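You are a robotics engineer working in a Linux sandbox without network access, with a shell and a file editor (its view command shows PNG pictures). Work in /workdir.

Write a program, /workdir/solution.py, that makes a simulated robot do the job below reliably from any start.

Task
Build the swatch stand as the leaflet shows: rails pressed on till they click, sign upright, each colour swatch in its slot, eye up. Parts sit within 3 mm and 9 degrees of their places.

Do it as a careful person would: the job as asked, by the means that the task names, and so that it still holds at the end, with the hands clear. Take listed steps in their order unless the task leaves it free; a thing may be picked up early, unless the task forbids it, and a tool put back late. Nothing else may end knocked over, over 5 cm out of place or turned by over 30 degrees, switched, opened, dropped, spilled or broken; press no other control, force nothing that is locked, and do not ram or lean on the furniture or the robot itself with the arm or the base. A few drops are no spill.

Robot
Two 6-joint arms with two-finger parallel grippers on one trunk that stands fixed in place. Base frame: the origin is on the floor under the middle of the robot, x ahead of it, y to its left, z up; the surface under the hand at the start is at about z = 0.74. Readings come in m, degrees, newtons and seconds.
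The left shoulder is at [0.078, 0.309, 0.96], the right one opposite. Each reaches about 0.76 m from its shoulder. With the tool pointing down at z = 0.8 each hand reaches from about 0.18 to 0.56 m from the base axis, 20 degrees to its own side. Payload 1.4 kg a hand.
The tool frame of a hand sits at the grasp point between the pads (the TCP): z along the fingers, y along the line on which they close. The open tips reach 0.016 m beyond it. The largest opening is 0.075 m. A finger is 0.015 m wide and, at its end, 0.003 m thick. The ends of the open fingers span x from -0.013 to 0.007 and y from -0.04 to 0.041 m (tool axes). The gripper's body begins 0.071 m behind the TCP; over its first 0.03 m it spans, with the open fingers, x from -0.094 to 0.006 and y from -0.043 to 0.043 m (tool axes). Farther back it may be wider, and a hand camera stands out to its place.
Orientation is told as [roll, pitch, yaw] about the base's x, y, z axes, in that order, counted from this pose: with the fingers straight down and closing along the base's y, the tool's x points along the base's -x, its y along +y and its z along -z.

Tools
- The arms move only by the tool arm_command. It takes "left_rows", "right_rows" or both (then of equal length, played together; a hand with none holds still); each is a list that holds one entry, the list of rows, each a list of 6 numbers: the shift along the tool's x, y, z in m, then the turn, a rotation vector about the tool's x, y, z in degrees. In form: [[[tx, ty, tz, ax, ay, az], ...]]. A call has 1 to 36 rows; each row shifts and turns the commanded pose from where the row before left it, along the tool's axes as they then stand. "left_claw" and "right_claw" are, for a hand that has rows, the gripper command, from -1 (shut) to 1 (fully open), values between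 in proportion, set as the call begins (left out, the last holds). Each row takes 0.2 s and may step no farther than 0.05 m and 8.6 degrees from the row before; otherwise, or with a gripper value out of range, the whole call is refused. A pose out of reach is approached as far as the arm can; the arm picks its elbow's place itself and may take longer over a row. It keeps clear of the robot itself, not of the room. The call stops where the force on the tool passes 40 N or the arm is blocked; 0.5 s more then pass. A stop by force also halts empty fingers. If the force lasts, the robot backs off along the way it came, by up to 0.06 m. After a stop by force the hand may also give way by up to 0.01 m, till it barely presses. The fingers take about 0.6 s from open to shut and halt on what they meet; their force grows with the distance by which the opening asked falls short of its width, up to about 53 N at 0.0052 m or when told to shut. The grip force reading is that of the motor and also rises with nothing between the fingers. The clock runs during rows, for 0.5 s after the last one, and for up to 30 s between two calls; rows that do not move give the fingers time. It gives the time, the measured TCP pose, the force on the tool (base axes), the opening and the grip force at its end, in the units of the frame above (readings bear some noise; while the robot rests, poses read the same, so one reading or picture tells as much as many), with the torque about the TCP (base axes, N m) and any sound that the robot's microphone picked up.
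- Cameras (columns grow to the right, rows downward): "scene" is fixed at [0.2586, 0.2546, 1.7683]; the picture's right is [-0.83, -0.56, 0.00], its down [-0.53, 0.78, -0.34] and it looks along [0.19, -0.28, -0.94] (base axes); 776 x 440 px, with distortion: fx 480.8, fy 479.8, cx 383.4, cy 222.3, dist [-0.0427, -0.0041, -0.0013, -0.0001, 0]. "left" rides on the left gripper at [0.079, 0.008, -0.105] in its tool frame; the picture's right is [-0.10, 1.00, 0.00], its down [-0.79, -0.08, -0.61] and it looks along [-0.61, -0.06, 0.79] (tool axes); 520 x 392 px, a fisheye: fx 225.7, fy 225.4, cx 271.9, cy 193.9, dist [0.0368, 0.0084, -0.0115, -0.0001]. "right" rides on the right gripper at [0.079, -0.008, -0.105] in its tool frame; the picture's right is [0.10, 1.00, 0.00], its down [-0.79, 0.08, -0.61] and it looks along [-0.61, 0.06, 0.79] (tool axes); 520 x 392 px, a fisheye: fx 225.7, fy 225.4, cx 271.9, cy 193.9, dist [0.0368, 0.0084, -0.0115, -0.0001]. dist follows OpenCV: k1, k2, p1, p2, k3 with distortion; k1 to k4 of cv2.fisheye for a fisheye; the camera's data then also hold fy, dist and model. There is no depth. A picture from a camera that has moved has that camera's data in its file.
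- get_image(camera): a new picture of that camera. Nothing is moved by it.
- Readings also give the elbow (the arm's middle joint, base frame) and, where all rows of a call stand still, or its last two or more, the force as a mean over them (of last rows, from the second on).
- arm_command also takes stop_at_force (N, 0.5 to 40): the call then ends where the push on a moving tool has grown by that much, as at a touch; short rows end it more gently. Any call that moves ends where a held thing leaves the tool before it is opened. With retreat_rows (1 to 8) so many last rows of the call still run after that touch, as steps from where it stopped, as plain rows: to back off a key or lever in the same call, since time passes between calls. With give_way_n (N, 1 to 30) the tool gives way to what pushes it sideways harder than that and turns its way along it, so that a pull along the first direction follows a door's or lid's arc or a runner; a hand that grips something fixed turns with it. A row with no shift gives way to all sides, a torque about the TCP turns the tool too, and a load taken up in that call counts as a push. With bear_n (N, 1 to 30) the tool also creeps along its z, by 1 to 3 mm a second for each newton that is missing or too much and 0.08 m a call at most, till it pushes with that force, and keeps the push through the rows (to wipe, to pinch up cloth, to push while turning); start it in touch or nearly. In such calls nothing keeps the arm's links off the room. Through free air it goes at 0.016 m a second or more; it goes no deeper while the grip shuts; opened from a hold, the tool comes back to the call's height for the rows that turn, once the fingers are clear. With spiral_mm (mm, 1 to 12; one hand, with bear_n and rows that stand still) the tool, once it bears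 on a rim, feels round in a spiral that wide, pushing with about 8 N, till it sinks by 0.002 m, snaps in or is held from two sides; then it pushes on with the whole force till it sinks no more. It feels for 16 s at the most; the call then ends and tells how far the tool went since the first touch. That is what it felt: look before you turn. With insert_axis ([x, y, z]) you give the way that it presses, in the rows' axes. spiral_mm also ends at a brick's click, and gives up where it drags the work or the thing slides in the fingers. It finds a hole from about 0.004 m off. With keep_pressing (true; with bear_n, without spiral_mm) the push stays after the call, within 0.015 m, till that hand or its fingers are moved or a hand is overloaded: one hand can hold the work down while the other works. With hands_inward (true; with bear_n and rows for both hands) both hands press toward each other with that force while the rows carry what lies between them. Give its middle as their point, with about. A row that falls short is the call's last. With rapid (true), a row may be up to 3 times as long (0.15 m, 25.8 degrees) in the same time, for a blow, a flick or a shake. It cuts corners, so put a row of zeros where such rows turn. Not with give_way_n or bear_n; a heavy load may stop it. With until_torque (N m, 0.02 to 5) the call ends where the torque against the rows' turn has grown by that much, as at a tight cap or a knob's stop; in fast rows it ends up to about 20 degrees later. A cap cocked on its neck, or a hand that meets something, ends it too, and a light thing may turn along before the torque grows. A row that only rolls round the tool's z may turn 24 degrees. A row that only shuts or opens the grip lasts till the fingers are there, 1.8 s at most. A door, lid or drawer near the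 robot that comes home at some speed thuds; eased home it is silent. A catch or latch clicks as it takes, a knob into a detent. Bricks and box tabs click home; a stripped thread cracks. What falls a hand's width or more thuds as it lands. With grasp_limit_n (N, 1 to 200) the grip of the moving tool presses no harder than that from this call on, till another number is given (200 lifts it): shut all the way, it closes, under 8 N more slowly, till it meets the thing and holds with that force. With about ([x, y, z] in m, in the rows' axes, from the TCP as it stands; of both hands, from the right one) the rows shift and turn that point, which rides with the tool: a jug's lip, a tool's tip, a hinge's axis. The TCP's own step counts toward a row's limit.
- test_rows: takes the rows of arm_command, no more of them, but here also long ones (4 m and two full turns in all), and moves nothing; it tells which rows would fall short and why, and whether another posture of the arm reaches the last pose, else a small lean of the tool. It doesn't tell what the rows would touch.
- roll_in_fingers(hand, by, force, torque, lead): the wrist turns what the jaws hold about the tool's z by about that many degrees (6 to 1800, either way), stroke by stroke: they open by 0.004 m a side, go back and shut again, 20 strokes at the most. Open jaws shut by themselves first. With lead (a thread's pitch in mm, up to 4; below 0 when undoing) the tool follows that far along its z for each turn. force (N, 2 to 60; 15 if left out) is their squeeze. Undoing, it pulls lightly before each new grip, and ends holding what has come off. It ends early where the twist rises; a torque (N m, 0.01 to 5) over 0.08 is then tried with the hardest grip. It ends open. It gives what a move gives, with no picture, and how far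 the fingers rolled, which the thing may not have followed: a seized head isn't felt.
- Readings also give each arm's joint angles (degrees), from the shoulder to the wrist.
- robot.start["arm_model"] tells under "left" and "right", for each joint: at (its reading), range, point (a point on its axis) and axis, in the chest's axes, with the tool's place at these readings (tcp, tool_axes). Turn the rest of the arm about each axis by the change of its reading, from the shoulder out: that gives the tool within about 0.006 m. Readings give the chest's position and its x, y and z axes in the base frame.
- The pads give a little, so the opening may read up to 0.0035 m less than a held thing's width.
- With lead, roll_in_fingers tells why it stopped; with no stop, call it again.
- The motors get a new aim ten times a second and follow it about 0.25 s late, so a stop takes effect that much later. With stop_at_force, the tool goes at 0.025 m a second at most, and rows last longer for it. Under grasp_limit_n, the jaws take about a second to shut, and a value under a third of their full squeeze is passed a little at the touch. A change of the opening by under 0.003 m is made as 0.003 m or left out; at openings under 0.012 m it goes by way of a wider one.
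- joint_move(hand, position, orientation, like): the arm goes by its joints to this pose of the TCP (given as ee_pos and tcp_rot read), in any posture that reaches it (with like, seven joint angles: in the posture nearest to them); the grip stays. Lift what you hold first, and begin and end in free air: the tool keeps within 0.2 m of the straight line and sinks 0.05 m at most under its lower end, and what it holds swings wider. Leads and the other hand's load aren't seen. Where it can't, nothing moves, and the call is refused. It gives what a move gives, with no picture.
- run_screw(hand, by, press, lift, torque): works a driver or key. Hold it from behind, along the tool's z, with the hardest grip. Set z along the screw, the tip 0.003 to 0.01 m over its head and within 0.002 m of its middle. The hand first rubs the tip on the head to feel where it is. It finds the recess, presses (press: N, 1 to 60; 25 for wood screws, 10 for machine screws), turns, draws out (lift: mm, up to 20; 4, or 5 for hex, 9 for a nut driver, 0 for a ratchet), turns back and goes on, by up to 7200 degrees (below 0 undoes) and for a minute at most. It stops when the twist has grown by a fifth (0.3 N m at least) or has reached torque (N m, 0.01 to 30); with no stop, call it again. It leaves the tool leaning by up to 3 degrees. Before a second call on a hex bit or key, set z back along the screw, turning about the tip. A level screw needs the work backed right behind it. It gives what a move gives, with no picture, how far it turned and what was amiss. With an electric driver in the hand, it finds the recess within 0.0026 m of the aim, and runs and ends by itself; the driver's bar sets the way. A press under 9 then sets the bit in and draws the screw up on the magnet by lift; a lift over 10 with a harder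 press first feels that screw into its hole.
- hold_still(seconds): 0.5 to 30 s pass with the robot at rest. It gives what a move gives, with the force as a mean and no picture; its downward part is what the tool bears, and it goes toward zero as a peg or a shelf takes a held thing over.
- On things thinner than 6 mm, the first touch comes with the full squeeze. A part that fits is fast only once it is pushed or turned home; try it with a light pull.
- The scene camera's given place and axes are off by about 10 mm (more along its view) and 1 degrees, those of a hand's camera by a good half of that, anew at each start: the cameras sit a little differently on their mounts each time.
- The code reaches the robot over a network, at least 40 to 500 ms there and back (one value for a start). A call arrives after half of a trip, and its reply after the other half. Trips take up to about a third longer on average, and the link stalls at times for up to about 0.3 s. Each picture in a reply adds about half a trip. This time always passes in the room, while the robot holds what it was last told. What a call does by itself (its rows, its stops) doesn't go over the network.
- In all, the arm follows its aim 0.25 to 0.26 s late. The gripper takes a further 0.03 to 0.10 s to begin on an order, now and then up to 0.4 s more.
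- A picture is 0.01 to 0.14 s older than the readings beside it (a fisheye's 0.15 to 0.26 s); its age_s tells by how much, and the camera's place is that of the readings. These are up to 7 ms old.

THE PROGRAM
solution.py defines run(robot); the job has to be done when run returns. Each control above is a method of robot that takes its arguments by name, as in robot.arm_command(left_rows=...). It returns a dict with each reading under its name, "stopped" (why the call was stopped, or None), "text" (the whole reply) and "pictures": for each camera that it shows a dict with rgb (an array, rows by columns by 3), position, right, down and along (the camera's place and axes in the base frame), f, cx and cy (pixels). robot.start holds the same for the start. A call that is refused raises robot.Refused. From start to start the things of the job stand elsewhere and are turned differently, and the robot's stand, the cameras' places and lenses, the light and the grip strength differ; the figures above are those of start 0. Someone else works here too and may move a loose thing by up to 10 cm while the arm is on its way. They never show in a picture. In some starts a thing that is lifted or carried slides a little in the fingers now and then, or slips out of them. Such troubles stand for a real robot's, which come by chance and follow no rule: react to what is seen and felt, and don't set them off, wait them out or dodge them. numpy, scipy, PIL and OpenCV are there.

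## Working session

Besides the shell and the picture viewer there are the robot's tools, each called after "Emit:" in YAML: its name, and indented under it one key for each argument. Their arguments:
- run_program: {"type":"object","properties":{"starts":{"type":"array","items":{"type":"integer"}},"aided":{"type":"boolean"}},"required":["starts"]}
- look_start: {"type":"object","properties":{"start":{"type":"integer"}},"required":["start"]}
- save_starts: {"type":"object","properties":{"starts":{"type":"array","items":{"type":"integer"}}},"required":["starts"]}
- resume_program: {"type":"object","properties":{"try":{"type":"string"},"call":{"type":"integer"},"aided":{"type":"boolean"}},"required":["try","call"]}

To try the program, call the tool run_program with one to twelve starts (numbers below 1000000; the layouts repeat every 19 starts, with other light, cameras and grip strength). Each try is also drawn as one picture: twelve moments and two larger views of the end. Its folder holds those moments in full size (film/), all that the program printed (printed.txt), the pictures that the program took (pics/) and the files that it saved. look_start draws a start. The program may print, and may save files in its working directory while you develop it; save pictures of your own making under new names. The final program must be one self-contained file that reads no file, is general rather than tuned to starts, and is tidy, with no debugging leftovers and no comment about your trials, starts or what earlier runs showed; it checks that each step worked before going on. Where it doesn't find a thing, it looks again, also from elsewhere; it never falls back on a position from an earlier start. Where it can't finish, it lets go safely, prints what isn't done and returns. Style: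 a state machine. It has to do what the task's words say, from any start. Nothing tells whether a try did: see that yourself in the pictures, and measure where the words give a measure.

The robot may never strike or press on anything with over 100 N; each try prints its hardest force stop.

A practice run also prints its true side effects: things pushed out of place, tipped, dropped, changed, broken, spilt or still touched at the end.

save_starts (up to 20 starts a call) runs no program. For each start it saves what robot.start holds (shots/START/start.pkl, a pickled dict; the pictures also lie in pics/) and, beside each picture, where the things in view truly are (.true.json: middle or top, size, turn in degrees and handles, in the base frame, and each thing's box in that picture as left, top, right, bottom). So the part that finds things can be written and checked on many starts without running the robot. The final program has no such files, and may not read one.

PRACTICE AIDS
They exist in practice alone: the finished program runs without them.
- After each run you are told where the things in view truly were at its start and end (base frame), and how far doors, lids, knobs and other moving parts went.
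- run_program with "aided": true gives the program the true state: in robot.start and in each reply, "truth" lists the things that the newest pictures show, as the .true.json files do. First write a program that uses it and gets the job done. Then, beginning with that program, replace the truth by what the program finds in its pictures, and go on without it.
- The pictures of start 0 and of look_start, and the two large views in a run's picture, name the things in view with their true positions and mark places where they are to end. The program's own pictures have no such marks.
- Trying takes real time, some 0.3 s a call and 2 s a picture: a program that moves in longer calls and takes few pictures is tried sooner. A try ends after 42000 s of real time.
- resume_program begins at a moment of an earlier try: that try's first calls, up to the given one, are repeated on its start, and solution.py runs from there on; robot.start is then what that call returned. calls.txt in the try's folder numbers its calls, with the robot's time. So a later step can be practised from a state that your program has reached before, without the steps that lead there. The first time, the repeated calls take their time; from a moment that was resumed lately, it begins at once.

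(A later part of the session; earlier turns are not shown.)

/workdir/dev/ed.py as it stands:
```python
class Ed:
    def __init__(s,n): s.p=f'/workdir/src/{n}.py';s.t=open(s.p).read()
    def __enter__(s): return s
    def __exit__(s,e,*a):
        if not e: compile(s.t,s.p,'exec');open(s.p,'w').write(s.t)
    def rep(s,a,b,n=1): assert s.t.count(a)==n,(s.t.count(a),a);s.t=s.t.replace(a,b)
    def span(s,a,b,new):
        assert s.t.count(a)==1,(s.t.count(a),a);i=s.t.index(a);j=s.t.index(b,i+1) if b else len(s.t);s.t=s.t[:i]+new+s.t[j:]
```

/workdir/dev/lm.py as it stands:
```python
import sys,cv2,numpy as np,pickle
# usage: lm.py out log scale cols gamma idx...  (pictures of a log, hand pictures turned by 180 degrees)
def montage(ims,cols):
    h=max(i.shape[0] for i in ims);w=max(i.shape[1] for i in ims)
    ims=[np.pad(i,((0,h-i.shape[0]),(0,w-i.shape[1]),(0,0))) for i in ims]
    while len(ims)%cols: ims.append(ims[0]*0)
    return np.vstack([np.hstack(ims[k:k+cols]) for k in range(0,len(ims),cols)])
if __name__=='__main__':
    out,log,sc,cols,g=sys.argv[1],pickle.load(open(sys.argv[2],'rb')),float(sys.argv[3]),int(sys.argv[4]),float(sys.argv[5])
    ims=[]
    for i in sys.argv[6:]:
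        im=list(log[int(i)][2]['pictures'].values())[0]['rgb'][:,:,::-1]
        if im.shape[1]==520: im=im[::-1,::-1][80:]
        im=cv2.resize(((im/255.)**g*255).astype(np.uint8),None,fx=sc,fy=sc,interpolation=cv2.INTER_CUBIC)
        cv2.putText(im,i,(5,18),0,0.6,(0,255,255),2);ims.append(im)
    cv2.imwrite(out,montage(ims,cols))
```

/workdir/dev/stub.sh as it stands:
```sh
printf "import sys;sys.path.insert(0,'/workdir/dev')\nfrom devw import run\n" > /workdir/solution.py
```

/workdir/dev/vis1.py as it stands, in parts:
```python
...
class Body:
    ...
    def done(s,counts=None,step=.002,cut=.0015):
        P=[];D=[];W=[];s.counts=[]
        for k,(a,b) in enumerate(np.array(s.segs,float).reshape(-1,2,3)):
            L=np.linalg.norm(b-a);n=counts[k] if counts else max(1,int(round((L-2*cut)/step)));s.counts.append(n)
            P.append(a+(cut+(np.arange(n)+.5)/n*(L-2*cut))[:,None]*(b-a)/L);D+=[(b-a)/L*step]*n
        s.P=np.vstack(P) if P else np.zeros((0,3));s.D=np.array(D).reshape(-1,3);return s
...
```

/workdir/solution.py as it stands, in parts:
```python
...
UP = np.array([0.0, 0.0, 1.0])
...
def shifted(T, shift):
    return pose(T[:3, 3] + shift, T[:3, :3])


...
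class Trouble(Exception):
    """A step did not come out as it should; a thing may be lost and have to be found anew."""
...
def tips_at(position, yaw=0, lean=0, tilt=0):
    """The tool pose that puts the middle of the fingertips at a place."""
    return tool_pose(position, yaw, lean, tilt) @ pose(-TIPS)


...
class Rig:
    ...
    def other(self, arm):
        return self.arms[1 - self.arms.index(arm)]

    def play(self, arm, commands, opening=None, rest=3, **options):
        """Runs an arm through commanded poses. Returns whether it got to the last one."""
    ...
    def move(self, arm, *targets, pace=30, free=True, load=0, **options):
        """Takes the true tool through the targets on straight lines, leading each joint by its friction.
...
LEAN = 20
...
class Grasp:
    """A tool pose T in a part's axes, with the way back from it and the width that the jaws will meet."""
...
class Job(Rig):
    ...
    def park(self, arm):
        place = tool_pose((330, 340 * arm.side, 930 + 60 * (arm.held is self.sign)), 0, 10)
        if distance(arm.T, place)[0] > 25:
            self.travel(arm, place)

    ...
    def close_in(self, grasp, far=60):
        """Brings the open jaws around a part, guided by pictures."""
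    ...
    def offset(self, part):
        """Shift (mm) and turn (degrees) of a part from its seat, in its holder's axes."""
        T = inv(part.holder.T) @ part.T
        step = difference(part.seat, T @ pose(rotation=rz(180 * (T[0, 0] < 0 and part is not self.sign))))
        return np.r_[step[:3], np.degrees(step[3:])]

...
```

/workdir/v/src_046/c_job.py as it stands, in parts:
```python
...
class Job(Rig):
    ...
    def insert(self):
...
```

Emit:
run_program:
  starts: [270,271,272,273,274,275,276,277,278,279,280,281]

```text
start 270: the program ran to its end; ended at 1408 s after 609 calls; force stops 0; side effects: none; picture: runs/046_start270/film.png
truly, at the start (base frame, m): swatch stand plinth middle [0.569, 0.092, 0.753], turned 69.0 degrees; colour swatch middle [0.485, -0.275, 0.769], turned -90.0 degrees; colour swatch middle [0.562, 0.453, 0.769], turned -90.0 degrees; colour swatch middle [0.563, 0.313, 0.769], turned -90.0 degrees; colour swatch middle [0.545, -0.135, 0.769], turned -90.0 degrees; colour swatch middle [0.485, -0.135, 0.769], turned -90.0 degrees; colour swatch middle [0.563, 0.383, 0.769], turned -90.0 degrees; colour swatch middle [0.503, 0.382, 0.769], turned -90.0 degrees; colour swatch middle [0.502, 0.452, 0.769], turned -90.0 degrees; colour swatch middle [0.545, -0.205, 0.769], turned -90.0 degrees; colour swatch middle [0.503, 0.312, 0.769], turned -90.0 degrees; colour swatch middle [0.485, -0.205, 0.769], turned -90.0 degrees; colour swatch middle [0.545, -0.275, 0.769], turned -90.0 degrees; header sign middle [0.67, -0.205, 0.808], turned -90.0 degrees; low rail middle [0.623, 0.383, 0.752], turned -90.0 degrees; middle rail middle [0.615, -0.215, 0.755], turned 77.0 degrees
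truly, at the end (base frame, m): swatch stand plinth middle [0.347, 0.042, 0.753], turned -178.0 degrees; colour swatch middle [0.405, 0.106, 0.784], turned -179.0 degrees; colour swatch middle [0.365, 0.105, 0.784], turned -179.0 degrees; colour swatch middle [0.325, 0.103, 0.784], turned -178.0 degrees; colour swatch middle [0.285, 0.1, 0.784], turned -178.0 degrees; colour swatch middle [0.407, 0.058, 0.8], turned -179.0 degrees; colour swatch middle [0.366, 0.059, 0.8], turned -179.0 degrees; colour swatch middle [0.326, 0.056, 0.8], turned -179.0 degrees; colour swatch middle [0.286, 0.055, 0.8], turned -178.0 degrees; colour swatch middle [0.408, 0.01, 0.816], turned -178.0 degrees; colour swatch middle [0.368, 0.009, 0.816], turned -178.0 degrees; colour swatch middle [0.328, 0.007, 0.816], turned -179.0 degrees; colour swatch middle [0.288, 0.006, 0.816], turned -179.0 degrees; header sign middle [0.35, -0.036, 0.817], turned -178.0 degrees; low rail middle [0.345, 0.104, 0.761], turned -178.0 degrees; middle rail middle [0.346, 0.056, 0.769], turned -179.0 degrees

start 271: the program ran to its end; ended at 1446 s after 569 calls; force stops 0; side effects: none; picture: runs/046_start271/film.png
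truly, at the start (base frame, m): swatch stand plinth middle [0.537, 0.028, 0.753], turned 101.0 degrees; colour swatch middle [0.435, -0.325, 0.769], turned -90.0 degrees; colour swatch middle [0.502, 0.432, 0.769], turned -89.0 degrees; colour swatch middle [0.504, 0.292, 0.769], turned -89.0 degrees; colour swatch middle [0.495, -0.185, 0.769], turned -90.0 degrees; colour swatch middle [0.435, -0.185, 0.769], turned -90.0 degrees; colour swatch middle [0.503, 0.362, 0.769], turned -89.0 degrees; colour swatch middle [0.443, 0.361, 0.769], turned -89.0 degrees; colour swatch middle [0.442, 0.431, 0.769], turned -89.0 degrees; colour swatch middle [0.495, -0.255, 0.769], turned -90.0 degrees; colour swatch middle [0.444, 0.291, 0.769], turned -89.0 degrees; colour swatch middle [0.435, -0.255, 0.769], turned -90.0 degrees; colour swatch middle [0.495, -0.325, 0.769], turned -90.0 degrees; header sign middle [0.62, -0.255, 0.808], turned -90.0 degrees; low rail middle [0.563, 0.363, 0.752], turned -89.0 degrees; middle rail middle [0.555, -0.255, 0.76], turned -90.0 degrees
truly, at the end (base frame, m): swatch stand plinth middle [0.35, 0.018, 0.753], turned -179.0 degrees; colour swatch middle [0.409, 0.081, 0.784], turned 1.0 degrees; colour swatch middle [0.369, 0.081, 0.784], turned -179.0 degrees; colour swatch middle [0.33, 0.08, 0.784], turned 1.0 degrees; colour swatch middle [0.289, 0.079, 0.784], turned -179.0 degrees; colour swatch middle [0.41, 0.033, 0.8], turned -180.0 degrees; colour swatch middle [0.37, 0.033, 0.8], turned -179.0 degrees; colour swatch middle [0.33, 0.031, 0.8], turned -179.0 degrees; colour swatch middle [0.291, 0.031, 0.8], turned -179.0 degrees; colour swatch middle [0.411, -0.014, 0.816], turned -179.0 degrees; colour swatch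 middle [0.371, -0.015, 0.816], turned 1.0 degrees; colour swatch middle [0.331, -0.016, 0.816], turned -180.0 degrees; colour swatch middle [0.291, -0.017, 0.816], turned 1.0 degrees; header sign middle [0.353, -0.059, 0.817], turned -179.0 degrees; low rail middle [0.349, 0.08, 0.761], turned -179.0 degrees; middle rail middle [0.35, 0.032, 0.769], turned -179.0 degrees

start 272: the program ran to its end; ended at 1404 s after 603 calls; force stops 0; side effects: none; picture: runs/046_start272/film.png
truly, at the start (base frame, m): swatch stand plinth middle [0.466, 0.036, 0.753], turned -174.0 degrees; colour swatch middle [0.438, -0.326, 0.769], turned -93.0 degrees; colour swatch middle [0.495, 0.425, 0.769], turned -90.0 degrees; colour swatch middle [0.495, 0.285, 0.769], turned -90.0 degrees; colour swatch middle [0.507, -0.19, 0.769], turned -93.0 degrees; colour swatch middle [0.447, -0.186, 0.769], turned -93.0 degrees; colour swatch middle [0.495, 0.355, 0.769], turned -90.0 degrees; colour swatch middle [0.435, 0.355, 0.769], turned -90.0 degrees; colour swatch middle [0.435, 0.425, 0.769], turned -90.0 degrees; colour swatch middle [0.502, -0.26, 0.769], turned -93.0 degrees; colour swatch middle [0.435, 0.285, 0.769], turned -90.0 degrees; colour swatch middle [0.442, -0.256, 0.769], turned -93.0 degrees; colour swatch middle [0.498, -0.33, 0.769], turned -93.0 degrees; header sign middle [0.627, -0.267, 0.808], turned -93.0 degrees; low rail middle [0.555, 0.355, 0.752], turned -90.0 degrees; middle rail middle [0.562, -0.263, 0.76], turned -93.0 degrees
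truly, at the end (base frame, m): swatch stand plinth middle [0.362, 0.002, 0.753], turned -178.0 degrees; colour swatch middle [0.419, 0.067, 0.784], turned 2.0 degrees; colour swatch middle [0.379, 0.065, 0.784], turned -178.0 degrees; colour swatch middle [0.339, 0.064, 0.784], turned -178.0 degrees; colour swatch middle [0.299, 0.062, 0.784], turned -178.0 degrees; colour swatch middle [0.421, 0.019, 0.8], turned -178.0 degrees; colour swatch middle [0.382, 0.017, 0.8], turned -178.0 degrees; colour swatch middle [0.341, 0.015, 0.8], turned -178.0 degrees; colour swatch middle [0.302, 0.012, 0.8], turned -178.0 degrees; colour swatch middle [0.423, -0.029, 0.816], turned -178.0 degrees; colour swatch middle [0.383, -0.031, 0.816], turned -178.0 degrees; colour swatch middle [0.343, -0.033, 0.816], turned -178.0 degrees; colour swatch middle [0.304, -0.036, 0.816], turned 2.0 degrees; header sign middle [0.365, -0.076, 0.817], turned -178.0 degrees; low rail middle [0.359, 0.064, 0.761], turned -178.0 degrees; middle rail middle [0.361, 0.016, 0.769], turned -178.0 degrees

start 273: the program ran to its end; ended at 1356 s after 555 calls; force stops 0; side effects: none; picture: runs/046_start273/film.png
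truly, at the start (base frame, m): swatch stand plinth middle [0.542, 0.029, 0.753], turned -104.0 degrees; colour swatch middle [0.485, -0.325, 0.769], turned -90.0 degrees; colour swatch middle [0.545, 0.405, 0.769], turned -87.0 degrees; colour swatch middle [0.553, 0.265, 0.769], turned -87.0 degrees; colour swatch middle [0.545, -0.185, 0.769], turned -90.0 degrees; colour swatch middle [0.485, -0.185, 0.769], turned -90.0 degrees; colour swatch middle [0.549, 0.335, 0.769], turned -87.0 degrees; colour swatch middle [0.489, 0.331, 0.769], turned -87.0 degrees; colour swatch middle [0.485, 0.401, 0.769], turned -87.0 degrees; colour swatch middle [0.545, -0.255, 0.769], turned -90.0 degrees; colour swatch middle [0.494, 0.261, 0.769], turned -87.0 degrees; colour swatch middle [0.485, -0.255, 0.769], turned -90.0 degrees; colour swatch middle [0.545, -0.325, 0.769], turned -90.0 degrees; header sign middle [0.67, -0.255, 0.808], turned -90.0 degrees; low rail middle [0.609, 0.339, 0.752], turned -87.0 degrees; middle rail middle [0.605, -0.255, 0.76], turned -90.0 degrees
truly, at the end (base frame, m): swatch stand plinth middle [0.346, -0.002, 0.753], turned 180.0 degrees; colour swatch middle [0.406, 0.06, 0.784], turned 0.0 degrees; colour swatch middle [0.366, 0.06, 0.784], turned 180.0 degrees; colour swatch middle [0.326, 0.06, 0.784], turned -1.0 degrees; colour swatch middle [0.286, 0.061, 0.784], turned 179.0 degrees; colour swatch middle [0.406, 0.012, 0.8], turned 179.0 degrees; colour swatch middle [0.366, 0.013, 0.8], turned 0.0 degrees; colour swatch middle [0.326, 0.013, 0.8], turned -1.0 degrees; colour swatch middle [0.286, 0.013, 0.8], turned 180.0 degrees; colour swatch middle [0.405, -0.036, 0.816], turned -180.0 degrees; colour swatch middle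 [0.366, -0.036, 0.816], turned 0.0 degrees; colour swatch middle [0.326, -0.035, 0.816], turned 180.0 degrees; colour swatch middle [0.286, -0.036, 0.816], turned 0.0 degrees; header sign middle [0.346, -0.08, 0.817], turned 180.0 degrees; low rail middle [0.346, 0.06, 0.761], turned 180.0 degrees; middle rail middle [0.346, 0.012, 0.769], turned 180.0 degrees

start 274: the program ran to its end; ended at 1502 s after 568 calls; force stops 0; side effects: none; picture: runs/046_start274/film.png
truly, at the start (base frame, m): swatch stand plinth middle [0.547, 0.051, 0.753], turned -179.0 degrees; colour swatch middle [0.485, -0.325, 0.769], turned -90.0 degrees; colour swatch middle [0.551, 0.41, 0.769], turned -93.0 degrees; colour swatch middle [0.545, 0.27, 0.769], turned -93.0 degrees; colour swatch middle [0.545, -0.185, 0.769], turned -90.0 degrees; colour swatch middle [0.485, -0.185, 0.769], turned -90.0 degrees; colour swatch middle [0.548, 0.34, 0.769], turned -93.0 degrees; colour swatch middle [0.488, 0.343, 0.769], turned -93.0 degrees; colour swatch middle [0.491, 0.413, 0.769], turned -93.0 degrees; colour swatch middle [0.545, -0.255, 0.769], turned -90.0 degrees; colour swatch middle [0.485, 0.273, 0.769], turned -93.0 degrees; colour swatch middle [0.485, -0.255, 0.769], turned -90.0 degrees; colour swatch middle [0.545, -0.325, 0.769], turned -90.0 degrees; header sign middle [0.67, -0.255, 0.808], turned -90.0 degrees; low rail middle [0.608, 0.337, 0.752], turned -93.0 degrees; middle rail middle [0.578, -0.245, 0.755], turned 88.0 degrees
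truly, at the end (base frame, m): swatch stand plinth middle [0.363, 0.003, 0.753], turned -178.0 degrees; colour swatch middle [0.42, 0.067, 0.784], turned 2.0 degrees; colour swatch middle [0.38, 0.063, 0.784], turned -178.0 degrees; colour swatch middle [0.34, 0.064, 0.784], turned 2.0 degrees; colour swatch middle [0.301, 0.062, 0.784], turned -178.0 degrees; colour swatch middle [0.422, 0.021, 0.8], turned -178.0 degrees; colour swatch middle [0.382, 0.017, 0.8], turned -177.0 degrees; colour swatch middle [0.342, 0.016, 0.8], turned -178.0 degrees; colour swatch middle [0.302, 0.015, 0.8], turned -177.0 degrees; colour swatch middle [0.423, -0.029, 0.816], turned -178.0 degrees; colour swatch middle [0.383, -0.03, 0.816], turned 3.0 degrees; colour swatch middle [0.343, -0.032, 0.816], turned -178.0 degrees; colour swatch middle [0.303, -0.034, 0.816], turned 2.0 degrees; header sign middle [0.366, -0.078, 0.817], turned -178.0 degrees; low rail middle [0.36, 0.065, 0.761], turned -178.0 degrees; middle rail middle [0.362, 0.017, 0.769], turned -178.0 degrees

start 275: the program ran to its end; ended at 1353 s after 553 calls; force stops 0; side effects: none; picture: runs/046_start275/film.png
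truly, at the start (base frame, m): swatch stand plinth middle [0.545, -0.062, 0.753], turned -175.0 degrees; colour swatch middle [0.485, -0.425, 0.769], turned -90.0 degrees; colour swatch middle [0.548, 0.303, 0.769], turned -86.0 degrees; colour swatch middle [0.557, 0.164, 0.769], turned -86.0 degrees; colour swatch middle [0.545, -0.285, 0.769], turned -90.0 degrees; colour swatch middle [0.485, -0.285, 0.769], turned -90.0 degrees; colour swatch middle [0.552, 0.234, 0.769], turned -86.0 degrees; colour swatch middle [0.493, 0.23, 0.769], turned -86.0 degrees; colour swatch middle [0.488, 0.3, 0.769], turned -86.0 degrees; colour swatch middle [0.545, -0.355, 0.769], turned -90.0 degrees; colour swatch middle [0.497, 0.16, 0.769], turned -86.0 degrees; colour swatch middle [0.485, -0.355, 0.769], turned -90.0 degrees; colour swatch middle [0.545, -0.425, 0.769], turned -90.0 degrees; header sign middle [0.67, -0.355, 0.808], turned -90.0 degrees; low rail middle [0.605, 0.23, 0.752], turned 99.0 degrees; middle rail middle [0.605, -0.355, 0.76], turned -90.0 degrees
truly, at the end (base frame, m): swatch stand plinth middle [0.365, -0.023, 0.753], turned 180.0 degrees; colour swatch middle [0.425, 0.038, 0.784], turned -1.0 degrees; colour swatch middle [0.385, 0.039, 0.784], turned -2.0 degrees; colour swatch middle [0.345, 0.039, 0.784], turned -1.0 degrees; colour swatch middle [0.305, 0.04, 0.784], turned 179.0 degrees; colour swatch middle [0.425, -0.009, 0.8], turned 179.0 degrees; colour swatch middle [0.384, -0.009, 0.8], turned -1.0 degrees; colour swatch middle [0.344, -0.009, 0.8], turned -1.0 degrees; colour swatch middle [0.305, -0.008, 0.8], turned 0.0 degrees; colour swatch middle [0.424, -0.057, 0.816], turned 0.0 degrees; colour swatch middle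 [0.384, -0.057, 0.816], turned 0.0 degrees; colour swatch middle [0.344, -0.057, 0.816], turned 0.0 degrees; colour swatch middle [0.305, -0.057, 0.816], turned -1.0 degrees; header sign middle [0.364, -0.101, 0.817], turned 180.0 degrees; low rail middle [0.365, 0.039, 0.761], turned 179.0 degrees; middle rail middle [0.365, -0.009, 0.769], turned 0.0 degrees

start 276: the program ran to its end; ended at 1419 s after 578 calls; force stops 0; side effects: none; picture: runs/046_start276/film.png
truly, at the start (base frame, m): swatch stand plinth middle [0.488, 0.06, 0.753], turned 24.0 degrees; colour swatch middle [0.435, -0.325, 0.769], turned -90.0 degrees; colour swatch middle [0.495, 0.425, 0.769], turned -90.0 degrees; colour swatch middle [0.495, 0.285, 0.769], turned -90.0 degrees; colour swatch middle [0.495, -0.185, 0.769], turned -90.0 degrees; colour swatch middle [0.435, -0.185, 0.769], turned -90.0 degrees; colour swatch middle [0.495, 0.355, 0.769], turned -90.0 degrees; colour swatch middle [0.435, 0.355, 0.769], turned -90.0 degrees; colour swatch middle [0.435, 0.425, 0.769], turned -90.0 degrees; colour swatch middle [0.495, -0.255, 0.769], turned -90.0 degrees; colour swatch middle [0.435, 0.285, 0.769], turned -90.0 degrees; colour swatch middle [0.435, -0.255, 0.769], turned -90.0 degrees; colour swatch middle [0.495, -0.325, 0.769], turned -90.0 degrees; header sign middle [0.62, -0.255, 0.808], turned -90.0 degrees; low rail middle [0.555, 0.355, 0.752], turned -90.0 degrees; middle rail middle [0.555, -0.255, 0.76], turned -90.0 degrees
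truly, at the end (base frame, m): swatch stand plinth middle [0.349, 0.026, 0.753], turned -180.0 degrees; colour swatch middle [0.409, 0.089, 0.784], turned 0.0 degrees; colour swatch middle [0.369, 0.089, 0.784], turned -179.0 degrees; colour swatch middle [0.328, 0.088, 0.784], turned 0.0 degrees; colour swatch middle [0.289, 0.088, 0.784], turned 180.0 degrees; colour swatch middle [0.409, 0.041, 0.8], turned 180.0 degrees; colour swatch middle [0.369, 0.041, 0.8], turned -179.0 degrees; colour swatch middle [0.329, 0.04, 0.8], turned -179.0 degrees; colour swatch middle [0.289, 0.04, 0.8], turned -179.0 degrees; colour swatch middle [0.409, -0.007, 0.816], turned -180.0 degrees; colour swatch middle [0.369, -0.007, 0.816], turned 2.0 degrees; colour swatch middle [0.33, -0.008, 0.816], turned -180.0 degrees; colour swatch middle [0.289, -0.008, 0.816], turned 0.0 degrees; header sign middle [0.35, -0.052, 0.817], turned -180.0 degrees; low rail middle [0.349, 0.088, 0.761], turned -180.0 degrees; middle rail middle [0.349, 0.04, 0.769], turned -180.0 degrees

start 277: the program ran to its end; ended at 1501 s after 584 calls; force stops 0; side effects: none; picture: runs/046_start277/film.png
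truly, at the start (base frame, m): swatch stand plinth middle [0.47, 0.087, 0.753], turned 171.0 degrees; colour swatch middle [0.435, -0.325, 0.769], turned -90.0 degrees; colour swatch middle [0.495, 0.425, 0.769], turned -90.0 degrees; colour swatch middle [0.495, 0.285, 0.769], turned -90.0 degrees; colour swatch middle [0.495, -0.185, 0.769], turned -90.0 degrees; colour swatch middle [0.435, -0.185, 0.769], turned -90.0 degrees; colour swatch middle [0.495, 0.355, 0.769], turned -90.0 degrees; colour swatch middle [0.435, 0.355, 0.769], turned -90.0 degrees; colour swatch middle [0.435, 0.425, 0.769], turned -90.0 degrees; colour swatch middle [0.495, -0.255, 0.769], turned -90.0 degrees; colour swatch middle [0.435, 0.285, 0.769], turned -90.0 degrees; colour swatch middle [0.435, -0.255, 0.769], turned -90.0 degrees; colour swatch middle [0.495, -0.325, 0.769], turned -90.0 degrees; header sign middle [0.62, -0.255, 0.808], turned -90.0 degrees; low rail middle [0.563, 0.358, 0.752], turned 83.0 degrees; middle rail middle [0.532, -0.276, 0.755], turned -94.0 degrees
truly, at the end (base frame, m): swatch stand plinth middle [0.362, 0.009, 0.753], turned -178.0 degrees; colour swatch middle [0.419, 0.074, 0.784], turned 2.0 degrees; colour swatch middle [0.379, 0.072, 0.784], turned -178.0 degrees; colour swatch middle [0.34, 0.071, 0.784], turned 1.0 degrees; colour swatch middle [0.299, 0.069, 0.784], turned -178.0 degrees; colour swatch middle [0.421, 0.025, 0.8], turned -179.0 degrees; colour swatch middle [0.381, 0.026, 0.8], turned -178.0 degrees; colour swatch middle [0.341, 0.023, 0.8], turned -179.0 degrees; colour swatch middle [0.301, 0.021, 0.8], turned -179.0 degrees; colour swatch middle [0.422, -0.023, 0.816], turned -178.0 degrees; colour swatch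 middle [0.383, -0.024, 0.816], turned 2.0 degrees; colour swatch middle [0.343, -0.025, 0.816], turned -179.0 degrees; colour swatch middle [0.303, -0.027, 0.816], turned 2.0 degrees; header sign middle [0.365, -0.068, 0.817], turned -178.0 degrees; low rail middle [0.36, 0.071, 0.761], turned 2.0 degrees; middle rail middle [0.361, 0.023, 0.769], turned -178.0 degrees

start 278: the program ran to its end; ended at 1316 s after 580 calls; force stops 0; side effects: none; picture: runs/046_start278/film.png
truly, at the start (base frame, m): swatch stand plinth middle [0.521, -0.056, 0.753], turned -30.0 degrees; colour swatch middle [0.485, -0.425, 0.769], turned -90.0 degrees; colour swatch middle [0.545, 0.325, 0.769], turned -90.0 degrees; colour swatch middle [0.545, 0.185, 0.769], turned -90.0 degrees; colour swatch middle [0.545, -0.285, 0.769], turned -90.0 degrees; colour swatch middle [0.485, -0.285, 0.769], turned -90.0 degrees; colour swatch middle [0.545, 0.255, 0.769], turned -90.0 degrees; colour swatch middle [0.485, 0.255, 0.769], turned -90.0 degrees; colour swatch middle [0.485, 0.325, 0.769], turned -90.0 degrees; colour swatch middle [0.545, -0.355, 0.769], turned -90.0 degrees; colour swatch middle [0.485, 0.185, 0.769], turned -90.0 degrees; colour swatch middle [0.485, -0.355, 0.769], turned -90.0 degrees; colour swatch middle [0.545, -0.425, 0.769], turned -90.0 degrees; header sign middle [0.67, -0.355, 0.808], turned -90.0 degrees; low rail middle [0.605, 0.255, 0.752], turned -90.0 degrees; middle rail middle [0.613, -0.364, 0.755], turned 73.0 degrees
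truly, at the end (base frame, m): swatch stand plinth middle [0.356, -0.025, 0.753], turned 179.0 degrees; colour swatch middle [0.417, 0.036, 0.784], turned -3.0 degrees; colour swatch middle [0.377, 0.037, 0.784], turned 179.0 degrees; colour swatch middle [0.338, 0.038, 0.784], turned -1.0 degrees; colour swatch middle [0.297, 0.038, 0.784], turned 179.0 degrees; colour swatch middle [0.416, -0.013, 0.8], turned 178.0 degrees; colour swatch middle [0.376, -0.011, 0.8], turned -1.0 degrees; colour swatch middle [0.337, -0.011, 0.8], turned -1.0 degrees; colour swatch middle [0.296, -0.01, 0.8], turned 178.0 degrees; colour swatch middle [0.415, -0.06, 0.816], turned -2.0 degrees; colour swatch middle [0.375, -0.06, 0.816], turned -1.0 degrees; colour swatch middle [0.335, -0.059, 0.816], turned -1.0 degrees; colour swatch middle [0.296, -0.058, 0.816], turned -1.0 degrees; header sign middle [0.355, -0.103, 0.817], turned 179.0 degrees; low rail middle [0.357, 0.037, 0.761], turned -1.0 degrees; middle rail middle [0.356, -0.011, 0.769], turned 179.0 degrees

start 279: the program ran to its end; ended at 1459 s after 553 calls; force stops 0; side effects: none; picture: runs/046_start279/film.png
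truly, at the start (base frame, m): swatch stand plinth middle [0.501, 0.082, 0.753], turned 151.0 degrees; colour swatch middle [0.436, -0.277, 0.769], turned -93.0 degrees; colour swatch middle [0.495, 0.475, 0.769], turned -90.0 degrees; colour swatch middle [0.495, 0.335, 0.769], turned -90.0 degrees; colour swatch middle [0.504, -0.14, 0.769], turned -93.0 degrees; colour swatch middle [0.444, -0.137, 0.769], turned -93.0 degrees; colour swatch middle [0.495, 0.405, 0.769], turned -90.0 degrees; colour swatch middle [0.435, 0.405, 0.769], turned -90.0 degrees; colour swatch middle [0.435, 0.475, 0.769], turned -90.0 degrees; colour swatch middle [0.5, -0.21, 0.769], turned -93.0 degrees; colour swatch middle [0.435, 0.335, 0.769], turned -90.0 degrees; colour swatch middle [0.44, -0.207, 0.769], turned -93.0 degrees; colour swatch middle [0.496, -0.28, 0.769], turned -93.0 degrees; header sign middle [0.625, -0.217, 0.808], turned -93.0 degrees; low rail middle [0.555, 0.405, 0.752], turned -90.0 degrees; middle rail middle [0.56, -0.214, 0.76], turned -93.0 degrees
truly, at the end (base frame, m): swatch stand plinth middle [0.328, 0.056, 0.753], turned -179.0 degrees; colour swatch middle [0.386, 0.119, 0.784], turned -179.0 degrees; colour swatch middle [0.346, 0.119, 0.784], turned -178.0 degrees; colour swatch middle [0.307, 0.117, 0.784], turned -178.0 degrees; colour swatch middle [0.267, 0.116, 0.784], turned -179.0 degrees; colour swatch middle [0.388, 0.071, 0.8], turned -179.0 degrees; colour swatch middle [0.348, 0.07, 0.8], turned -178.0 degrees; colour swatch middle [0.308, 0.07, 0.8], turned -179.0 degrees; colour swatch middle [0.268, 0.066, 0.8], turned -179.0 degrees; colour swatch middle [0.389, 0.024, 0.816], turned -179.0 degrees; colour swatch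 middle [0.349, 0.022, 0.816], turned -178.0 degrees; colour swatch middle [0.309, 0.021, 0.816], turned -179.0 degrees; colour swatch middle [0.269, 0.02, 0.816], turned -178.0 degrees; header sign middle [0.331, -0.025, 0.817], turned -179.0 degrees; low rail middle [0.327, 0.118, 0.761], turned -178.0 degrees; middle rail middle [0.328, 0.07, 0.769], turned -179.0 degrees

start 280: the program ran to its end; ended at 1458 s after 568 calls; force stops 0; side effects: none; picture: runs/046_start280/film.png
truly, at the start (base frame, m): swatch stand plinth middle [0.487, -0.071, 0.753], turned -14.0 degrees; colour swatch middle [0.435, -0.425, 0.769], turned -90.0 degrees; colour swatch middle [0.507, 0.323, 0.769], turned -92.0 degrees; colour swatch middle [0.503, 0.183, 0.769], turned -92.0 degrees; colour swatch middle [0.495, -0.285, 0.769], turned -90.0 degrees; colour swatch middle [0.435, -0.285, 0.769], turned -90.0 degrees; colour swatch middle [0.505, 0.253, 0.769], turned -92.0 degrees; colour swatch middle [0.445, 0.255, 0.769], turned -92.0 degrees; colour swatch middle [0.447, 0.325, 0.769], turned -92.0 degrees; colour swatch middle [0.495, -0.355, 0.769], turned -90.0 degrees; colour swatch middle [0.443, 0.185, 0.769], turned -92.0 degrees; colour swatch middle [0.435, -0.355, 0.769], turned -90.0 degrees; colour swatch middle [0.495, -0.425, 0.769], turned -90.0 degrees; header sign middle [0.62, -0.355, 0.808], turned -90.0 degrees; low rail middle [0.565, 0.252, 0.752], turned -92.0 degrees; middle rail middle [0.555, -0.355, 0.76], turned -90.0 degrees
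truly, at the end (base frame, m): swatch stand plinth middle [0.354, -0.023, 0.753], turned 179.0 degrees; colour swatch middle [0.414, 0.038, 0.784], turned -1.0 degrees; colour swatch middle [0.374, 0.038, 0.784], turned 179.0 degrees; colour swatch middle [0.335, 0.039, 0.784], turned -1.0 degrees; colour swatch middle [0.294, 0.039, 0.784], turned 179.0 degrees; colour swatch middle [0.413, -0.009, 0.8], turned 179.0 degrees; colour swatch middle [0.373, -0.009, 0.8], turned -1.0 degrees; colour swatch middle [0.334, -0.011, 0.8], turned -1.0 degrees; colour swatch middle [0.293, -0.009, 0.8], turned 180.0 degrees; colour swatch middle [0.413, -0.058, 0.816], turned -1.0 degrees; colour swatch middle [0.373, -0.057, 0.816], turned -1.0 degrees; colour swatch middle [0.333, -0.057, 0.816], turned -2.0 degrees; colour swatch middle [0.293, -0.057, 0.816], turned -2.0 degrees; header sign middle [0.353, -0.099, 0.817], turned 179.0 degrees; low rail middle [0.354, 0.039, 0.761], turned -1.0 degrees; middle rail middle [0.354, -0.009, 0.769], turned -1.0 degrees

start 281: the program ran to its end; ended at 1284 s after 544 calls; force stops 0; side effects: none; picture: runs/046_start281/film.png
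truly, at the start (base frame, m): swatch stand plinth middle [0.496, 0.007, 0.753], turned 39.0 degrees; colour swatch middle [0.435, -0.375, 0.769], turned -90.0 degrees; colour swatch middle [0.495, 0.375, 0.769], turned -90.0 degrees; colour swatch middle [0.495, 0.235, 0.769], turned -90.0 degrees; colour swatch middle [0.495, -0.235, 0.769], turned -90.0 degrees; colour swatch middle [0.435, -0.235, 0.769], turned -90.0 degrees; colour swatch middle [0.495, 0.305, 0.769], turned -90.0 degrees; colour swatch middle [0.435, 0.305, 0.769], turned -90.0 degrees; colour swatch middle [0.435, 0.375, 0.769], turned -90.0 degrees; colour swatch middle [0.495, -0.305, 0.769], turned -90.0 degrees; colour swatch middle [0.435, 0.235, 0.769], turned -90.0 degrees; colour swatch middle [0.435, -0.305, 0.769], turned -90.0 degrees; colour swatch middle [0.495, -0.375, 0.769], turned -90.0 degrees; header sign middle [0.62, -0.305, 0.808], turned -90.0 degrees; low rail middle [0.555, 0.305, 0.752], turned -90.0 degrees; middle rail middle [0.555, -0.305, 0.76], turned -90.0 degrees
truly, at the end (base frame, m): swatch stand plinth middle [0.35, 0.012, 0.753], turned 177.0 degrees; colour swatch middle [0.414, 0.072, 0.784], turned -4.0 degrees; colour swatch middle [0.373, 0.074, 0.784], turned 177.0 degrees; colour swatch middle [0.333, 0.075, 0.784], turned -3.0 degrees; colour swatch middle [0.294, 0.077, 0.784], turned 177.0 degrees; colour swatch middle [0.411, 0.023, 0.8], turned 176.0 degrees; colour swatch middle [0.371, 0.026, 0.8], turned -3.0 degrees; colour swatch middle [0.331, 0.028, 0.8], turned -3.0 degrees; colour swatch middle [0.291, 0.03, 0.8], turned 177.0 degrees; colour swatch middle [0.409, -0.026, 0.816], turned -3.0 degrees; colour swatch middle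 [0.369, -0.022, 0.816], turned -3.0 degrees; colour swatch middle [0.328, -0.021, 0.816], turned -3.0 degrees; colour swatch middle [0.288, -0.019, 0.816], turned -2.0 degrees; header sign middle [0.347, -0.068, 0.817], turned 177.0 degrees; low rail middle [0.353, 0.074, 0.761], turned -2.0 degrees; middle rail middle [0.351, 0.026, 0.769], turned -3.0 degrees
```

```bash
cd /workdir; cat dev/ends.py
```

```text
"""ends.py run : the last inspection picture of each start"""
from pv import *
ims=[]
for d in sorted(glob.glob(f'/workdir/runs/{sys.argv[1]}_*')):
    f=sorted(glob.glob(d+'/pics/*left*.png'))[-7];im=cv2.imread(f)[::-1,::-1][110:350,110:400]
    im=cv2.resize(im,None,fx=1.25,fy=1.25,interpolation=cv2.INTER_CUBIC);cv2.putText(im,d.split('start')[1],(5,16),0,.6,(0,255,255),2);ims.append(im)
cv2.imwrite('/workdir/v/a.png',montage(ims,4))
```

View /workdir/v/a.png

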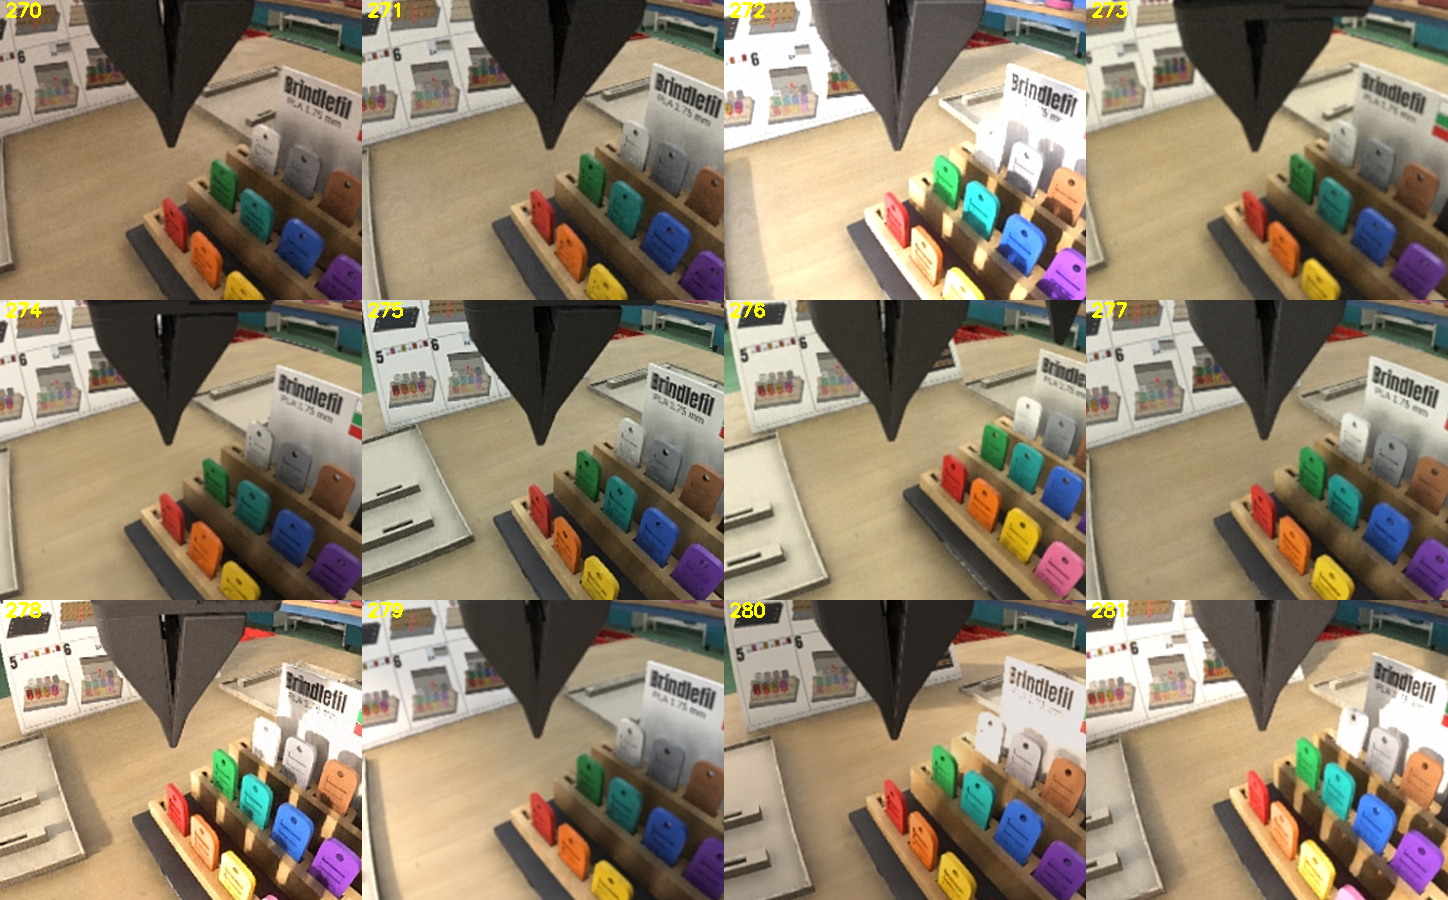

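```bash
cd /workdir/dev; cat > meas.py <<'EOF'
"""offsets of the parts from their places, from the reported end truth (mm): plinth, 12 swatches, sign, low, middle"""
import numpy as np
from scipy.optimize import least_squares
D={
270:"347 42 405 106 365 105 325 103 285 100 407 58 366 59 326 56 286 55 408 10 368 9 328 7 288 6 350 -36 345 104 346 56",
271:"350 18 409 81 369 81 330 80 289 79 410 33 370 33 330 31 291 31 411 -14 371 -15 331 -16 291 -17 353 -59 349 80 350 32",
272:"362 2 419 67 379 65 339 64 299 62 421 19 382 17 341 15 302 12 423 -29 383 -31 343 -33 304 -36 365 -76 359 64 361 16",
273:"346 -2 406 60 366 60 326 60 286 61 406 12 366 13 326 13 286 13 405 -36 366 -36 326 -35 286 -36 346 -80 346 60 346 12",
274:"363 3 420 67 380 63 340 64 301 62 422 21 382 17 342 16 302 15 423 -29 383 -30 343 -32 303 -34 366 -78 360 65 362 17",
275:"365 -23 425 38 385 39 345 39 305 40 425 -9 384 -9 344 -9 305 -8 424 -57 384 -57 344 -57 305 -57 364 -101 365 39 365 -9",
276:"349 26 409 89 369 89 328 88 289 88 409 41 369 41 329 40 289 40 409 -7 369 -7 330 -8 289 -8 350 -52 349 88 349 40",
277:"362 9 419 74 379 72 340 71 299 69 421 25 381 26 341 23 301 21 422 -23 383 -24 343 -25 303 -27 365 -68 360 71 361 23",
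278:"356 -25 417 36 377 37 338 38 297 38 416 -13 376 -11 337 -11 296 -10 415 -60 375 -60 335 -59 296 -58 355 -103 357 37 356 -11",
279:"328 56 386 119 346 119 307 117 267 116 388 71 348 70 308 70 268 66 389 24 349 22 309 21 269 20 331 -25 327 118 328 70",
280:"354 -23 414 38 374 38 335 39 294 39 413 -9 373 -9 334 -11 293 -9 413 -58 373 -57 333 -57 293 -57 353 -99 354 39 354 -9",
281:"350 12 414 72 373 74 333 75 294 77 411 23 371 26 331 28 291 30 409 -26 369 -22 328 -21 288 -19 347 -68 353 74 351 26"}
N=np.array([(0,0)]+[(x,y) for y in(62,14,-34) for x in(60,20,-20,-60)]+[(0,-78.5),(0,62),(0,14)],float)
for k,s in D.items():
    P=np.array(s.split(),float).reshape(-1,2)
    def r(p):
        c,s=np.cos(p[2]),np.sin(p[2]);return ((P-p[:2])@np.array([[c,-s],[s,c]])-N).ravel()
    e=r(least_squares(r,[*P[0],0],loss='cauchy',f_scale=.5).x).reshape(-1,2);n=np.linalg.norm(e,axis=1)
    print(k,'worst swatch %.1f'%n[1:13].max(),'sign',e[13].round(1),'rails %.1f'%n[14:].max())
EOF
python3 meas.py; python3 - <<'EOF'
import sys;sys.argv=['x'];sys.path.insert(0,'/workdir/dev')
import glob,cv2,numpy as np
from lm import montage
ims=[]
for d in sorted(glob.glob('/workdir/runs/046_*')):
    f=sorted(glob.glob(d+'/pics/*left*.png'))[-2];im=cv2.imread(f)[::-1,::-1][120:392,150:470]
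    im=cv2.resize(im,None,fx=1.1,fy=1.1,interpolation=cv2.INTER_CUBIC);cv2.putText(im,d.split('start')[1],(5,16),0,.6,(0,255,255),2);ims.append(im)
cv2.imwrite('/workdir/v/a.png',montage(ims,4))
EOF
```

```text
270 worst swatch 2.3 sign [0.5 0.3] rails 0.5
271 worst swatch 1.0 sign [1.  1.2] rails 0.3
272 worst swatch 1.7 sign [-0.2  0.3] rails 0.2
273 worst swatch 0.9 sign [0.2 0.3] rails 0.2
274 worst swatch 2.5 sign [ 0.5 -2.4] rails 0.3
275 worst swatch 0.9 sign [0.  0.4] rails 0.4
276 worst swatch 0.7 sign [0.2 0.1] rails 0.5
277 worst swatch 1.9 sign [0.4 1.1] rails 0.8
278 worst swatch 1.2 sign [0.5 0.5] rails 0.1
279 worst swatch 2.1 sign [ 0.7 -2.2] rails 0.5
280 worst swatch 2.0 sign [0.2 2.7] rails 0.5
281 worst swatch 1.7 sign [ 0.2 -1.9] rails 0.3
```

View /workdir/v/a.png

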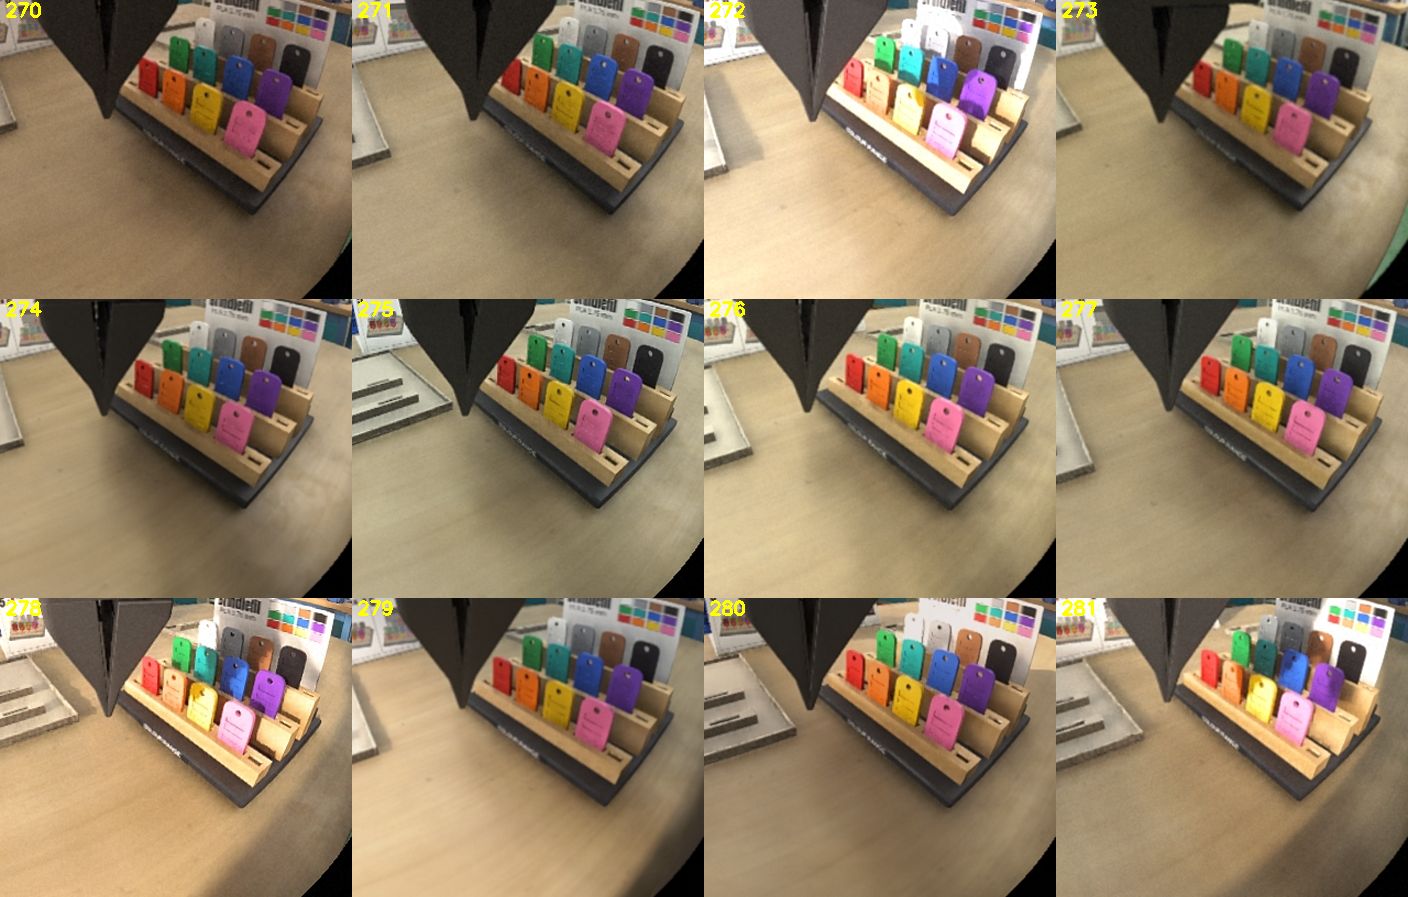

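```bash
cd /workdir; export PYTHONPATH=dev; python3 - <<'EOF'
from ed import Ed
with Ed('c_job') as e:
    e.rep('''SIGN_TILT = 4
''','''SIGN_TILT, SIGN_TIPPING = 4, 1.8
''')
    e.rep('''self.troubles, self.slides, self.placing, self.homes = 0, Counter(), False, {}''','''self.troubles, self.nudges, self.slides, self.placing, self.homes = 0, 0, Counter(), False, {}''')
    e.rep('''            raise Trouble(f"the {part.name} is not in its place", part)
        self.done.append(self.todo.pop(0))
        self.troubles = self.clicks = 0
        return self.next_part
''','''            raise Trouble(f"the {part.name} is not in its place", part)
        elif part is self.sign and abs(self.offset(part)[3]) > SIGN_TIPPING and self.nudges < 4:
            return self.straighten
        self.done.append(self.todo.pop(0))
        self.troubles = self.clicks = 0
        return self.next_part

    def straighten(self):
        """Narrows the jaws around the top of a sign that leans in its slot, so that it comes to stand on its foot."""
        arm, sign = self.arm, self.sign
        grasp = Grasp(arm, self.plinth, sign.seat @ tips_at((0, 0, sign.height - 12), 180, LEAN), UP, sign.width, False)
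        grasp.opening = sign.width + 28
        self.nudges += 1
        self.park(self.other(arm))
        self.close_in(grasp)
        self.play(arm, [], sign.width + 2, rest=8)
        self.play(arm, [], grasp.opening, rest=5)
        self.move(arm, shifted(arm.T, 45 * UP), pace=15)
        return self.check
''')
EOF
sh dev/stub.sh; cat solution.py; ls dev/resume.txt 2>&1
```

```text
import sys;sys.path.insert(0,'/workdir/dev')
from devw import run
ls: cannot access 'dev/resume.txt': No such file or directory
```

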